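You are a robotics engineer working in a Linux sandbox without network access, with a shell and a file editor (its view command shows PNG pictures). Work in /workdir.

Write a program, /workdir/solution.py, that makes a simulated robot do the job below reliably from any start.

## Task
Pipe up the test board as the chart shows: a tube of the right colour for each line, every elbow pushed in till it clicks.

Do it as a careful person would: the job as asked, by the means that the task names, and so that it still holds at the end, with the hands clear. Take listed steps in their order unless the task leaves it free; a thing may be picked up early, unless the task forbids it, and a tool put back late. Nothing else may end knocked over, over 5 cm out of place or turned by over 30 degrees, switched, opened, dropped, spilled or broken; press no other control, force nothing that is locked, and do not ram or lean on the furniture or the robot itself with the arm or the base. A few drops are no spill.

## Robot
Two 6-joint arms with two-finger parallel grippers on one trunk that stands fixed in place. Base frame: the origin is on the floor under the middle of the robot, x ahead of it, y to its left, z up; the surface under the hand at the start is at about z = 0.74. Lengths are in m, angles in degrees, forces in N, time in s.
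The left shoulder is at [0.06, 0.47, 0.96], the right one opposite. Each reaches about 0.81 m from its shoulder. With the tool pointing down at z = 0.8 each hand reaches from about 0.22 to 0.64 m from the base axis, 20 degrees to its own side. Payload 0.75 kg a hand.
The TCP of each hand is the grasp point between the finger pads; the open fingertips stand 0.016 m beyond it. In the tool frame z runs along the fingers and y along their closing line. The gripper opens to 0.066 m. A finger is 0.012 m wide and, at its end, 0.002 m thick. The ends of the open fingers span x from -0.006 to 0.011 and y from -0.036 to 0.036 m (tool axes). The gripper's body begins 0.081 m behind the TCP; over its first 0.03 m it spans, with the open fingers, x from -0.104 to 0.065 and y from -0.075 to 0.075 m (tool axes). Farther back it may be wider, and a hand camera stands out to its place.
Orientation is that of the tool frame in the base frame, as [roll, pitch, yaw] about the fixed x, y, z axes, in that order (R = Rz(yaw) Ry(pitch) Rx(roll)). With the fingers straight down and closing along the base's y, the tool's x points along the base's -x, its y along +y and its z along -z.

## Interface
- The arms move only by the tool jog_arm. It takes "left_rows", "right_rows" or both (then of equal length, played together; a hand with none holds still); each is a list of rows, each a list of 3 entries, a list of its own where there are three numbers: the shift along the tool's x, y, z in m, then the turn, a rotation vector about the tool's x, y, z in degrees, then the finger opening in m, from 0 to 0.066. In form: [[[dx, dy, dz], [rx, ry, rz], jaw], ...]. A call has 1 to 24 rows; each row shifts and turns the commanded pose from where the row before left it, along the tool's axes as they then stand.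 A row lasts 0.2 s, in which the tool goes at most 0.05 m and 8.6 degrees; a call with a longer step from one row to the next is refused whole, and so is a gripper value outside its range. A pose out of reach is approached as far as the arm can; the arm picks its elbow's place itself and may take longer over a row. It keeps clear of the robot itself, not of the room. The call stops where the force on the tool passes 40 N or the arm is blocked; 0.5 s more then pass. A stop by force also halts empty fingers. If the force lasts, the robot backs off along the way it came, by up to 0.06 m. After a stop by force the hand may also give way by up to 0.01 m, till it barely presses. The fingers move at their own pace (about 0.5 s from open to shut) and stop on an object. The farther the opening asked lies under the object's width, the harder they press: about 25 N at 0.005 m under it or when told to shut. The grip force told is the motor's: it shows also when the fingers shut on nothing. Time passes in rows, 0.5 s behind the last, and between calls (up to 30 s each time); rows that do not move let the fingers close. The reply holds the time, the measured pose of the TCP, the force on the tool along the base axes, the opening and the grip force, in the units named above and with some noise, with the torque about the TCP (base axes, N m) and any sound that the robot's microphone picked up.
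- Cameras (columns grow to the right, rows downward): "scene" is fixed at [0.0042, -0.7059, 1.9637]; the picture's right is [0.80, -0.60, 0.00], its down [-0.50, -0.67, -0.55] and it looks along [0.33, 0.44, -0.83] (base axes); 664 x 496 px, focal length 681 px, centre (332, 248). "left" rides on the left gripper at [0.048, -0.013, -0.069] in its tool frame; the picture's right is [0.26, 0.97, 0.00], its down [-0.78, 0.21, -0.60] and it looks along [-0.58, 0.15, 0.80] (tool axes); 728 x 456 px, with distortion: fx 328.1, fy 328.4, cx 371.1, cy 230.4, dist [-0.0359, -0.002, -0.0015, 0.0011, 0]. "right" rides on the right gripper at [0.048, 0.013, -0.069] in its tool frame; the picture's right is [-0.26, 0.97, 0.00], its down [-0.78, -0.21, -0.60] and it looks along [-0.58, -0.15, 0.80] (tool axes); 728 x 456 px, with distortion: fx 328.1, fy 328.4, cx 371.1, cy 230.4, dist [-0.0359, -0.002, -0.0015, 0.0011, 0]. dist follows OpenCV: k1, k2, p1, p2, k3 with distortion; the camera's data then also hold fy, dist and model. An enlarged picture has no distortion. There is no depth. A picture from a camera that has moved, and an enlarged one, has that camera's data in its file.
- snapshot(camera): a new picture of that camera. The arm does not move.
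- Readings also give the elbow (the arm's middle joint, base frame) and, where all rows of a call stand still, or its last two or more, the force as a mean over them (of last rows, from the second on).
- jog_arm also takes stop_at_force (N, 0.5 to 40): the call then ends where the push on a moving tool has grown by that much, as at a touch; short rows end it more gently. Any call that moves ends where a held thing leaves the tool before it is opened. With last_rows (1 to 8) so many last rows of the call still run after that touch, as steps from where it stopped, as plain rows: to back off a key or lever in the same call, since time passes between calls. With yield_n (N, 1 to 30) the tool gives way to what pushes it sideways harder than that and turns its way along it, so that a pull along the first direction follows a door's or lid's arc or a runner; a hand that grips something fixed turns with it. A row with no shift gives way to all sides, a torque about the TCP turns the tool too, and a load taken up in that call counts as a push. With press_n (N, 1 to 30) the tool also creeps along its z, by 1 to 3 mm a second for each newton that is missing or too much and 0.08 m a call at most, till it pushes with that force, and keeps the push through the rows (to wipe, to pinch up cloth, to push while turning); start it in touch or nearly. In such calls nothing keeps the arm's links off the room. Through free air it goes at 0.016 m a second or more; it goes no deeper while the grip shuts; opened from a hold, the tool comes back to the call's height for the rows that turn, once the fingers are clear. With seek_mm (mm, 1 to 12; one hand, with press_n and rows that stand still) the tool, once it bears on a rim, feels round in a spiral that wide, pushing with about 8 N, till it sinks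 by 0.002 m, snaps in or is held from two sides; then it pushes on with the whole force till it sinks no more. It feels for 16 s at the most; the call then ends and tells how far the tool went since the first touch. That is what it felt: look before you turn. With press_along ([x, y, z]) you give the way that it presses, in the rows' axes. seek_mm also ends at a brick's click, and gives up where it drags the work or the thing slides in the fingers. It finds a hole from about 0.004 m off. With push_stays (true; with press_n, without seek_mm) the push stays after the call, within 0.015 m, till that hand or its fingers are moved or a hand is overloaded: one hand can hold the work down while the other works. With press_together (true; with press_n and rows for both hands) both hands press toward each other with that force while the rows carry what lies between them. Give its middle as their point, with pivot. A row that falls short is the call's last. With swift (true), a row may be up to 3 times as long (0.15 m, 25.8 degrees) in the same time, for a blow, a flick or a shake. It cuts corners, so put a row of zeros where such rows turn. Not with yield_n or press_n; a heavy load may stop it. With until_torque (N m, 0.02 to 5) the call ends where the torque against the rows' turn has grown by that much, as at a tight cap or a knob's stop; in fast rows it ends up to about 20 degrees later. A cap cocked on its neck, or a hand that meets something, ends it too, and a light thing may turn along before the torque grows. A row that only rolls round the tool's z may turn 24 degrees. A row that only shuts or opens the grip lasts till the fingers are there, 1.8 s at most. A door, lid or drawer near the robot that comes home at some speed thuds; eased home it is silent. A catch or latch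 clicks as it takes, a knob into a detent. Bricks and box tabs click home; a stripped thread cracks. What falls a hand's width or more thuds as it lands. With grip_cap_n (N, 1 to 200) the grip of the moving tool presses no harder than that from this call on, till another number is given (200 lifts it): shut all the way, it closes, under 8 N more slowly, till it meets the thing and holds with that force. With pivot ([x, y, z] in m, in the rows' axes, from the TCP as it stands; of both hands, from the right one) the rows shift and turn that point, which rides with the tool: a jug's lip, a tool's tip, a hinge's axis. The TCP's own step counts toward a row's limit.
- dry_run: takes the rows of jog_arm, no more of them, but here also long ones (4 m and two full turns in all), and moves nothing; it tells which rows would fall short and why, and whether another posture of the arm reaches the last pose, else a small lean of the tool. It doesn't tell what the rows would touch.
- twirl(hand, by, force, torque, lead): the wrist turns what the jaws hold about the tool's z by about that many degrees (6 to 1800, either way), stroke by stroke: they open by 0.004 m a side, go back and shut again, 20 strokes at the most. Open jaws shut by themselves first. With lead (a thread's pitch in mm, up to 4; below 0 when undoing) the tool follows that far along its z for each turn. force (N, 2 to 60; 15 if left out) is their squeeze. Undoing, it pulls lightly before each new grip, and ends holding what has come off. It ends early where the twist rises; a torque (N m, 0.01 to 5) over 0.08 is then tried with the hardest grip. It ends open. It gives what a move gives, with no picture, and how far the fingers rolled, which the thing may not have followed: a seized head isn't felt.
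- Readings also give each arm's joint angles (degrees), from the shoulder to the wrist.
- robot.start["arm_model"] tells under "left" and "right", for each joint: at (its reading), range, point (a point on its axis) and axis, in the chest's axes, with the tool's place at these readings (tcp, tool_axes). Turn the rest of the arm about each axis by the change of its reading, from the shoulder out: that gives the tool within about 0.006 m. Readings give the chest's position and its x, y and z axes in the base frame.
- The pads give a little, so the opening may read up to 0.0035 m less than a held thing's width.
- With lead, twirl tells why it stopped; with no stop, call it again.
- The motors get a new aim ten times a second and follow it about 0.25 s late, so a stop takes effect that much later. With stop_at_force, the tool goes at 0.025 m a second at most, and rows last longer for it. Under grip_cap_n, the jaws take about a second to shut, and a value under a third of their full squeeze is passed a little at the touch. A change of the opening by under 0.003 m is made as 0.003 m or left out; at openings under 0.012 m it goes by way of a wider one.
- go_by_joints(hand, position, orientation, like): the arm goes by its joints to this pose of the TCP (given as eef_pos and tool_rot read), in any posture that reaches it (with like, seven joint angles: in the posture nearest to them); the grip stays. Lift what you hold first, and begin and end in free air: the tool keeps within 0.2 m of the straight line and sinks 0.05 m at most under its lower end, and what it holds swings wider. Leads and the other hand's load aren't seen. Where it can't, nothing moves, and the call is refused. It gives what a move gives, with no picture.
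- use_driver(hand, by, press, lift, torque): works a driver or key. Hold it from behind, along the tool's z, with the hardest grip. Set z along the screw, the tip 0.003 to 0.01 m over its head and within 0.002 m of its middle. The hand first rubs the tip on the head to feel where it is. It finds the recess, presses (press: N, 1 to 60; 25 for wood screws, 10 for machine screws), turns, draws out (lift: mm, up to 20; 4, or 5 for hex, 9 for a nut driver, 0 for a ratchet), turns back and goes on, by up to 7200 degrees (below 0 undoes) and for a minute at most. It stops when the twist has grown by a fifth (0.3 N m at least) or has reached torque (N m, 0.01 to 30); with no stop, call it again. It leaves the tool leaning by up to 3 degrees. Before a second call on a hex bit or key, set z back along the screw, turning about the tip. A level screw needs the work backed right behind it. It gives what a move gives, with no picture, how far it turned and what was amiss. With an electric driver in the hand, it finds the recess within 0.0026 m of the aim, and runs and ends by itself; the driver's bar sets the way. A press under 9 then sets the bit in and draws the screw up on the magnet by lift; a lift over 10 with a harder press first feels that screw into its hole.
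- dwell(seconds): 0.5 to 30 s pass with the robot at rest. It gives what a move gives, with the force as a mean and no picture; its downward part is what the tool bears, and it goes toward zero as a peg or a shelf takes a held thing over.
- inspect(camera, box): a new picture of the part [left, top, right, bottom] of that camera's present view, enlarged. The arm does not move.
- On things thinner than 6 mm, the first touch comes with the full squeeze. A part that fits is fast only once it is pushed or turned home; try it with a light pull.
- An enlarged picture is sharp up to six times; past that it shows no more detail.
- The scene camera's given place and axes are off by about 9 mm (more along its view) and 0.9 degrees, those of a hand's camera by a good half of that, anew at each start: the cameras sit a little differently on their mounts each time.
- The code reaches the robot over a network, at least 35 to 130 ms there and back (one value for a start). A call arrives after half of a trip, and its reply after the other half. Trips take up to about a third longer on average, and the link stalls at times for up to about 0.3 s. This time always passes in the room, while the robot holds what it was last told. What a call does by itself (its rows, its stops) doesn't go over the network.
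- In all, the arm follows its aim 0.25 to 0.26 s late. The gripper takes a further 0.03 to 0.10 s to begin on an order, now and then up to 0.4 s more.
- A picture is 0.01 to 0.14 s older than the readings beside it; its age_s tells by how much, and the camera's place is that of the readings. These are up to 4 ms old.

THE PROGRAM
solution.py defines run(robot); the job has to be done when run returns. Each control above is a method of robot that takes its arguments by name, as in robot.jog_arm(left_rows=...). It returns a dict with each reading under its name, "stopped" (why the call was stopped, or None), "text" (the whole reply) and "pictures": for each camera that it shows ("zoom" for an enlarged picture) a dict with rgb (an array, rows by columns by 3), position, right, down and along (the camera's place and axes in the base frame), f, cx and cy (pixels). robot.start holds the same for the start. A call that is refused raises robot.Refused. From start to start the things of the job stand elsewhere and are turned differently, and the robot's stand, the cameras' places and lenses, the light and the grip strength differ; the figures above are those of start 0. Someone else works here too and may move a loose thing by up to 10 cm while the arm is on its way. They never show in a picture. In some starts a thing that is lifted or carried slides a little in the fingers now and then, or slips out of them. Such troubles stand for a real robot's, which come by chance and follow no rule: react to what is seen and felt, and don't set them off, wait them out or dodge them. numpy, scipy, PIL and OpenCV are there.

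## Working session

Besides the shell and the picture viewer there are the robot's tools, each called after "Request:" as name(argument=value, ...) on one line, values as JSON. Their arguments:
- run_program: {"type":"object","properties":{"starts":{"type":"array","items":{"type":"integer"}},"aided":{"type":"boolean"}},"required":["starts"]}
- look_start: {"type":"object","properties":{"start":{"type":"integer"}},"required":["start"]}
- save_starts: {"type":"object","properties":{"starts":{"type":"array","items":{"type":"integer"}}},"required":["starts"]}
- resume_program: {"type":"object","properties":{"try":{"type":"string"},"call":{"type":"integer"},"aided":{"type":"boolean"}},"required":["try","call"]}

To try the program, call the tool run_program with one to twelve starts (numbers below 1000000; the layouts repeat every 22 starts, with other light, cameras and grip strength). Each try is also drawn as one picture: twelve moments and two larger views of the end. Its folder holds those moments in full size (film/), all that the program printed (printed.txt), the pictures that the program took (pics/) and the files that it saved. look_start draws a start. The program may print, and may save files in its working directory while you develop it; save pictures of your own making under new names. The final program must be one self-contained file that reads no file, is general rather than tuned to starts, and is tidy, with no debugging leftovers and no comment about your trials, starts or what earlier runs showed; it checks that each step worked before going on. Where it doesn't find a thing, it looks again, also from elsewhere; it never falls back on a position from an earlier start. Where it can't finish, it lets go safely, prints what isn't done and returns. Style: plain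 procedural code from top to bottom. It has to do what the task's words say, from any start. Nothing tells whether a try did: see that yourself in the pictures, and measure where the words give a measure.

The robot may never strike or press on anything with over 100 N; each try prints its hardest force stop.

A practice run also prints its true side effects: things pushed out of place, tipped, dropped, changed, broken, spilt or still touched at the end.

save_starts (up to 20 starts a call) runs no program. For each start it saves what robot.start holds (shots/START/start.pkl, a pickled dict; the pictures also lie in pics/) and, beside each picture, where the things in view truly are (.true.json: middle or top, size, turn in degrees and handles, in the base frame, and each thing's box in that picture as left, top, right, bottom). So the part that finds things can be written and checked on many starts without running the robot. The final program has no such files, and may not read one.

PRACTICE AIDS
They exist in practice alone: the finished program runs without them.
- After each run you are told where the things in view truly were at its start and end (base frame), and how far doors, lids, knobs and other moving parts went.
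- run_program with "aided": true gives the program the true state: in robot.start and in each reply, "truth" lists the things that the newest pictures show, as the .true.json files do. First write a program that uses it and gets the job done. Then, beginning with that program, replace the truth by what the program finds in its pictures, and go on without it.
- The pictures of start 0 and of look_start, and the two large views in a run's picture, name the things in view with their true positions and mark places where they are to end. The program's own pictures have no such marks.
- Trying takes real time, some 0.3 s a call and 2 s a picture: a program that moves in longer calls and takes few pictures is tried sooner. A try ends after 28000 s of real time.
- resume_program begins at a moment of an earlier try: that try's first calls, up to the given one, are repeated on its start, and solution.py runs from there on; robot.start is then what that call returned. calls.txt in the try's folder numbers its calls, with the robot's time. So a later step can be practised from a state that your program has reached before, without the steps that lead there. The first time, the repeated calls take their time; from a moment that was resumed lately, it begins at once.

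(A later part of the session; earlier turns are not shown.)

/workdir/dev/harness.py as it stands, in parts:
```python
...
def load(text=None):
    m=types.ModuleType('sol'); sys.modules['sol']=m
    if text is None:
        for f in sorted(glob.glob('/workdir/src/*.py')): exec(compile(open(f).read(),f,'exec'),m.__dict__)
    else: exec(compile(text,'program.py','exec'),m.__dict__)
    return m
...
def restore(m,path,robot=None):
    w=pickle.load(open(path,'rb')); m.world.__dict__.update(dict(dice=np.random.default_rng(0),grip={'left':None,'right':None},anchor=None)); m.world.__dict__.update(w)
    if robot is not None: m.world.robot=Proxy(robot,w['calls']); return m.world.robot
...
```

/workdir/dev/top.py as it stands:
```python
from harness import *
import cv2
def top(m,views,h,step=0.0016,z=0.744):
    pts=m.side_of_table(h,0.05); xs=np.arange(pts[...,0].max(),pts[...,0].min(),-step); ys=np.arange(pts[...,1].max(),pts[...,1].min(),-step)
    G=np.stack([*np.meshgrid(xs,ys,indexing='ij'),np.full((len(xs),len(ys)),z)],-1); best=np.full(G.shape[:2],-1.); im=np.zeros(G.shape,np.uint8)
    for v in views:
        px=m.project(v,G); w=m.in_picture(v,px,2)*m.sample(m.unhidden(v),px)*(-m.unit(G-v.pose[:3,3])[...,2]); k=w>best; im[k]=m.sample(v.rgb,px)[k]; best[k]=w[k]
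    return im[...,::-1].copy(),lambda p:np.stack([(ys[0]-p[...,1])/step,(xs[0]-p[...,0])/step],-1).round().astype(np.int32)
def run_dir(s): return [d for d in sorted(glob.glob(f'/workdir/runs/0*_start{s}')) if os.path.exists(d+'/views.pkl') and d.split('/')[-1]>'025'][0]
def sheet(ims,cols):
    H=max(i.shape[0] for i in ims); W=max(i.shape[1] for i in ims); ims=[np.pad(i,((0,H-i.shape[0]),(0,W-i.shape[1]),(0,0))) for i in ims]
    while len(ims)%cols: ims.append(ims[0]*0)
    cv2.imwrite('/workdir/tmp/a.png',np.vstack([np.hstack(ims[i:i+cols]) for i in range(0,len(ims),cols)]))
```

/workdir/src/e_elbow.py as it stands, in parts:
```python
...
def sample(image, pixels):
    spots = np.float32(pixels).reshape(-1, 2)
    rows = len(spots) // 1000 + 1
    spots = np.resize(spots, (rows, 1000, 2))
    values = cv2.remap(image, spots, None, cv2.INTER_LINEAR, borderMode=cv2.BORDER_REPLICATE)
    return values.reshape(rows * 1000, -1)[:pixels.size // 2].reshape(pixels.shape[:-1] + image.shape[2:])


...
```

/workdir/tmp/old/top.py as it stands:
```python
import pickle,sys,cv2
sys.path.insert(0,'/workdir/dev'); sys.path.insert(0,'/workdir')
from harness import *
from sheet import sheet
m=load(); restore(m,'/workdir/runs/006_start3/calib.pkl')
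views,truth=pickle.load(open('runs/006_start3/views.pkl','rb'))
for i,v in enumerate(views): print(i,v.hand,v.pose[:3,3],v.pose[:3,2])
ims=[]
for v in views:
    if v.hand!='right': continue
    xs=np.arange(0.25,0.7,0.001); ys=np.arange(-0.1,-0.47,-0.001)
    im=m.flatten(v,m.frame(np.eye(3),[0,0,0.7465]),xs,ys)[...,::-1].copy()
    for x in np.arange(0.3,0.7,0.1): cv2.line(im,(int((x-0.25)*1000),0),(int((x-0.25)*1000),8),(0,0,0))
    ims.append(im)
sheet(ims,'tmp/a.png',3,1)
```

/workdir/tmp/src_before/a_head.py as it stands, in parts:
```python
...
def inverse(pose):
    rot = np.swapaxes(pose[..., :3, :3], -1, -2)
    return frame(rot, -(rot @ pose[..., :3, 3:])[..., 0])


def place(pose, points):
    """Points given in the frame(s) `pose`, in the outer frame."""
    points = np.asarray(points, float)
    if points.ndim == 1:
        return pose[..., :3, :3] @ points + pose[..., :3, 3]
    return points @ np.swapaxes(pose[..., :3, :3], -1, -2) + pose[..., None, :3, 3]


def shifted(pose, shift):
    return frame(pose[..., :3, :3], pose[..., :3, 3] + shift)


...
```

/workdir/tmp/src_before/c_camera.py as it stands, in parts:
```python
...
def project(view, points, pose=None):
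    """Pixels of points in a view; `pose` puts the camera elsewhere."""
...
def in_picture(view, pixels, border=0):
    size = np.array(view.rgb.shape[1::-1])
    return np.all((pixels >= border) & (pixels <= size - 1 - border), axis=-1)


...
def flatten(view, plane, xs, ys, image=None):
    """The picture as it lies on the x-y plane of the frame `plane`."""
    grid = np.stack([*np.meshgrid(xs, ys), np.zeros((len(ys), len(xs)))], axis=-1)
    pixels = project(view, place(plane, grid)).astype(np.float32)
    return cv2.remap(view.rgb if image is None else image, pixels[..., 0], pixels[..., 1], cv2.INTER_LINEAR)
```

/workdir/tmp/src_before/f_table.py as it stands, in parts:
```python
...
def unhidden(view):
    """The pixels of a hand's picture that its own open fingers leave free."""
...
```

```bash
cd /workdir; cat dev/tr2.py | head -30; cat > tmp/t.py <<'E'
import harness,pickle,numpy as np,glob
m=harness.load()
for s in range(20):
    d=pickle.load(open(f'tmp/tubes{s}.pkl','rb')); harness.restore(m,glob.glob(f'runs/02[56]_start{s}/calib.pkl')[0])
    print(s,[(h[0],t.colour,(m.place(m.inverse(m.world.board),e)*1000+[0,0,33]).round().astype(int).tolist()) for h in d for t in d[h] for e in(t.line[0],t.line[-1]) if e[2]>0.757])
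E
dev/py tmp/t.py; cat dev/kin.py | head -120
```

```text
from top import *
m=load(); ims=[]
for arg in sys.argv[1:]:
    s,h,c=arg.split(','); h=dict(l='left',r='right')[h]
    d=run_dir(s); restore(m,d+'/end.pkl'); views,_=pickle.load(open(d+'/views.pkl','rb')); views=views[h]
    g=m.side_of_table(h,0.004).reshape(-1,3); g=g[m.box_distance(m.place(m.inverse(m.world.board),g),(-0.125,-0.115,-1),(0.125,0.095,0))>0]
    C=m.COLOURS; m.COLOURS={c:C[c]}; tubes=m.find_tubes(views,g); m.COLOURS=C
    pts=np.vstack([t.line for t in tubes if m.place(m.inverse(m.world.board),t.line[0])[0]>-0.46])
    def shown(v): px=m.project(v,pts); return (m.in_picture(v,px)*m.sample(m.unhidden(v),px)).mean()
    for v in sorted(views,key=shown)[-4:]:
        im=cv2.resize(v.rgb[...,::-1],None,fx=2,fy=2)
        for t in tubes:
            for p in m.project(v,t.line)*2+0.5: cv2.circle(im,p.round().astype(int).tolist(),1,(255,0,255),-1)
        px=m.project(v,pts)*2; c0=(px.max(0)+px.min(0))/2; r=max(np.ptp(px,axis=0).max()/2+60,180)
        ims.append(cv2.warpAffine(im,np.array([[180/r,0,180-c0[0]*180/r],[0,180/r,180-c0[1]*180/r]]),(360,360),flags=cv2.INTER_AREA))
sheet(ims,4)
0 []
1 [('l', 'blue', [-196, -65, 23])]
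2 []
3 []
4 []
5 [('l', 'red', [-300, 115, 31]), ('l', 'red', [-298, -149, 32])]
6 []
7 [('r', 'yellow', [312, 121, 36])]
8 []
9 []
10 []
11 []
12 []
13 [('l', 'red', [-298, -150, 32]), ('l', 'red', [-301, 115, 35]), ('l', 'yellow', [-294, 49, 25])]
14 [('r', 'blue', [267, -146, 35])]
15 [('r', 'yellow', [312, 117, 34])]
16 []
17 []
18 []
19 [('l', 'blue', [-253, 118, 34]), ('l', 'blue', [-253, -145, 35]), ('r', 'green', [221, -146, 36])]
"""kin.py N [seed]: the whole job offline with ideal seeing; counts the setbacks."""
from fake import *
import collections,traceback
from scipy.spatial.transform import Rotation
m=load(); D=m.DEG; w=m.world
def setup(cp,layout,seed):
    offline(m,cp); w.robot.quiet=True; rng=np.random.default_rng(seed); w.dice=np.random.default_rng(seed)
    S=types.SimpleNamespace(free=None,views=0,moves=0,rows=0)
    follow0=m.follow
    def follow(paths,**o):
        S.moves+=1; S.rows+=max(len(p) for p in paths.values()); follow0(paths)
    m.follow=follow
    m.note=lambda *a,**k:None; m.checkpoint=lambda:None
    def free_elbow(holder):
        g=w.grip[holder]; T=m.tool(holder)
        if S.free is None or S.free[0] is not g.outlet and S.free[0] is not None and S.free[3]!=(holder,g.kind):
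            R=m.turn(0,rng.uniform(0,6.28))
            if g.kind=='tube':
                x=m.unit(g.outlet-g.stub); rot=Rotation.align_vectors([m.unit(x+rng.normal(0,0.3,3))],[[1,0,0]])[0].as_matrix()@R
                S.free=(g.outlet,m.frame(rot,g.stub+rng.normal(0,0.005,3)),None,(holder,g.kind))
            else:
                rot=Rotation.align_vectors([m.unit(m.UP+rng.normal(0,0.6,3))],[[1,0,0]])[0].as_matrix()@R
                S.free=(g.outlet,m.frame(rot,rng.normal([0,0,-0.19],[0.025,0.025,0.02])),T,(holder,g.kind))
        if g.kind=='tube': return T@S.free[1]
        rel=T[:3,:3]@S.free[2][:3,:3].T; yaw=np.arctan2(rel[1,0]-rel[0,1],rel[0,0]+rel[1,1])
        return m.shifted(m.frame(m.turn(2,yaw))@S.free[1],m.outlet(holder,m.joints(holder)))
    def find_hanging(hand,colour,middle,reach):
        E=free_elbow(m.OTHER[hand]); spot=m.place(E,m.BULK); eyes=[]
        for count in range(3):
            aims,distance=(middle+0.6*reach*m.AROUND,0.27) if count<2 else (spot+0.02*m.AROUND,0.18)
            m.look_at(hand,aims,distance,eyes[-2:]); eyes.append(m.eye(hand)); S.views+=2
        src=m.outlet(m.OTHER[hand],m.joints(m.OTHER[hand])); a=m.place(E,[0.03,0,0]); t=np.linspace(0,1,12)[:,None]
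        return E,np.vstack([m.place(E,np.linspace([0.022,0,0],[0.03,0,0],3)),a+t*min(0.06,m.length(src-a))*m.unit(src-a)+0.01*np.sin(t*3)*E[:3,0]])
    m.find_hanging=find_hanging
    m.close_up=lambda *a:None; m.snapshot=lambda *a:None
    m.refit=lambda views,expected:(expected@m.nudge(rng.normal(0,[0.03]*3+[0.0005]*3)),0.9)
    def set_jaw(h,x):
        w.jaw[h]=x; w.reply[h+'_opening']=x if x>0 else S.width
    m.set_jaw=set_jaw
    close0=m.close_on
    def close_on(taker,elbow,grasp,kind,*a):
        S.width=m.WIDTH[kind]-0.0015; close0(taker,elbow,grasp,kind,*a)
        g=w.grip[taker]; m.hold(taker,kind,m.squared_up(kind,g.elbow@m.nudge(rng.normal(0,[0.08]*3+[0.001]*3))))
    m.close_on=close_on
    pick0=m.pick
    def pick(*a): S.width=0.002; S.free=None; pick0(*a)
    m.pick=pick; m.tube_offset=lambda *a:0; m.come_down=lambda h,p:m.glide(h,p)
    def survey(hand,*a): m.park(m.OTHER[hand]); w.last_survey=hand
    m.survey=survey; w.tubes.update(pickle.load(open(f'tmp/tubes{layout}.pkl','rb')))
    def feel(hand,port,spot,stray): m.glide(hand,m.upright(hand,port,spot+0.002*m.UP)); return True
    def push(hand,port): m.glide(hand,m.upright(hand,port,-m.SEATED*m.UP)); S.seats.append((port,hand[0],round(m.joint_margin(hand,m.joints(hand))/D))); return True
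    S.seats=[]; m.feel_for_bore=feel; m.push_home=push; m.aligned_on=lambda v,p:None
    return S
def one(layout,seed,count,hook=None):
    global m,w
    m=load(); w=m.world
    cp=sorted(glob.glob(f'runs/034_start{layout}/cp*.pkl'))[0]; S=setup(cp,layout,seed); log=[]; t0=time.time(); steps=0
    while w.lines and w.mishaps<7:
        state=''.join(g.kind[0] if g else '-' for g in w.grip.values())+'a'*(w.anchor is not None); steps+=1
        try: m.next_step(); w.mishaps=0
        except m.Setback as e:
            tb=[f.name for f in traceback.extract_tb(e.__traceback__) if 'src' in f.filename]
            key=state+' '+'>'.join(tb[1:])+' '+str(e)[:22]; count[key]+=1; log.append(key); w.mishaps+=1
            if hook: hook(m,key,e)
            if hasattr(m,'recover'): m.recover()
    print(layout,'filled',len(w.filled),'setbacks',len(log),'steps',steps,'views',S.views,'moves',S.moves,'rows',S.rows,'t',round(time.time()-t0),'tight',[s for s in S.seats if s[2]<10])
    return S
if __name__=='__main__':
    count=collections.Counter(); seed=int(sys.argv[2]) if len(sys.argv)>2 else 0
    for layout in [0,1,2,3,4,5,6,7,8,13][:int(sys.argv[1])]: one(layout,seed+layout,count)
    for k,v in count.most_common(): print(v,k)
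```

```bash
cd /workdir; cat > tmp/t.py <<'E'
import harness,pickle,numpy as np,glob,cv2,json
m=harness.load(); harness.restore(m,'runs/025_start5/end.pkl')
views,_=pickle.load(open('runs/025_start5/views.pkl','rb'))
print({h:len(v) for h,v in views.items()})
out=[]
xs,ys=np.arange(-0.17,0.18,0.0005),np.arange(0.12,-0.14,-0.0005)
vs=[v for h in views for v in views[h]]
def shown(v): px=m.project(v,m.place(m.world.board,m.PORT_POINTS)); return (m.in_picture(v,px)*m.sample(m.unhidden(v),px)).mean()
for v in sorted(vs,key=shown)[-2:]:
    im=m.flatten(v,m.shifted(m.world.board,-0.008*m.UP),xs,ys)[...,::-1].copy()
    for x in range(-150,160,50): cv2.line(im,(int((x+170)*2),0),(int((x+170)*2),520),(0,0,255),1); cv2.putText(im,str(x),(int((x+170)*2),12),0,0.4,(0,0,255))
    for y in range(-100,110,50): cv2.line(im,(0,int((120-y)*2)),(700,int((120-y)*2)),(0,0,255),1); cv2.putText(im,str(y),(0,int((120-y)*2)),0,0.4,(0,0,255))
    out.append(im)
cv2.imwrite('tmp/a.png',np.hstack(out))
E
dev/py tmp/t.py
```

```text
{'right': 10, 'left': 10}
```

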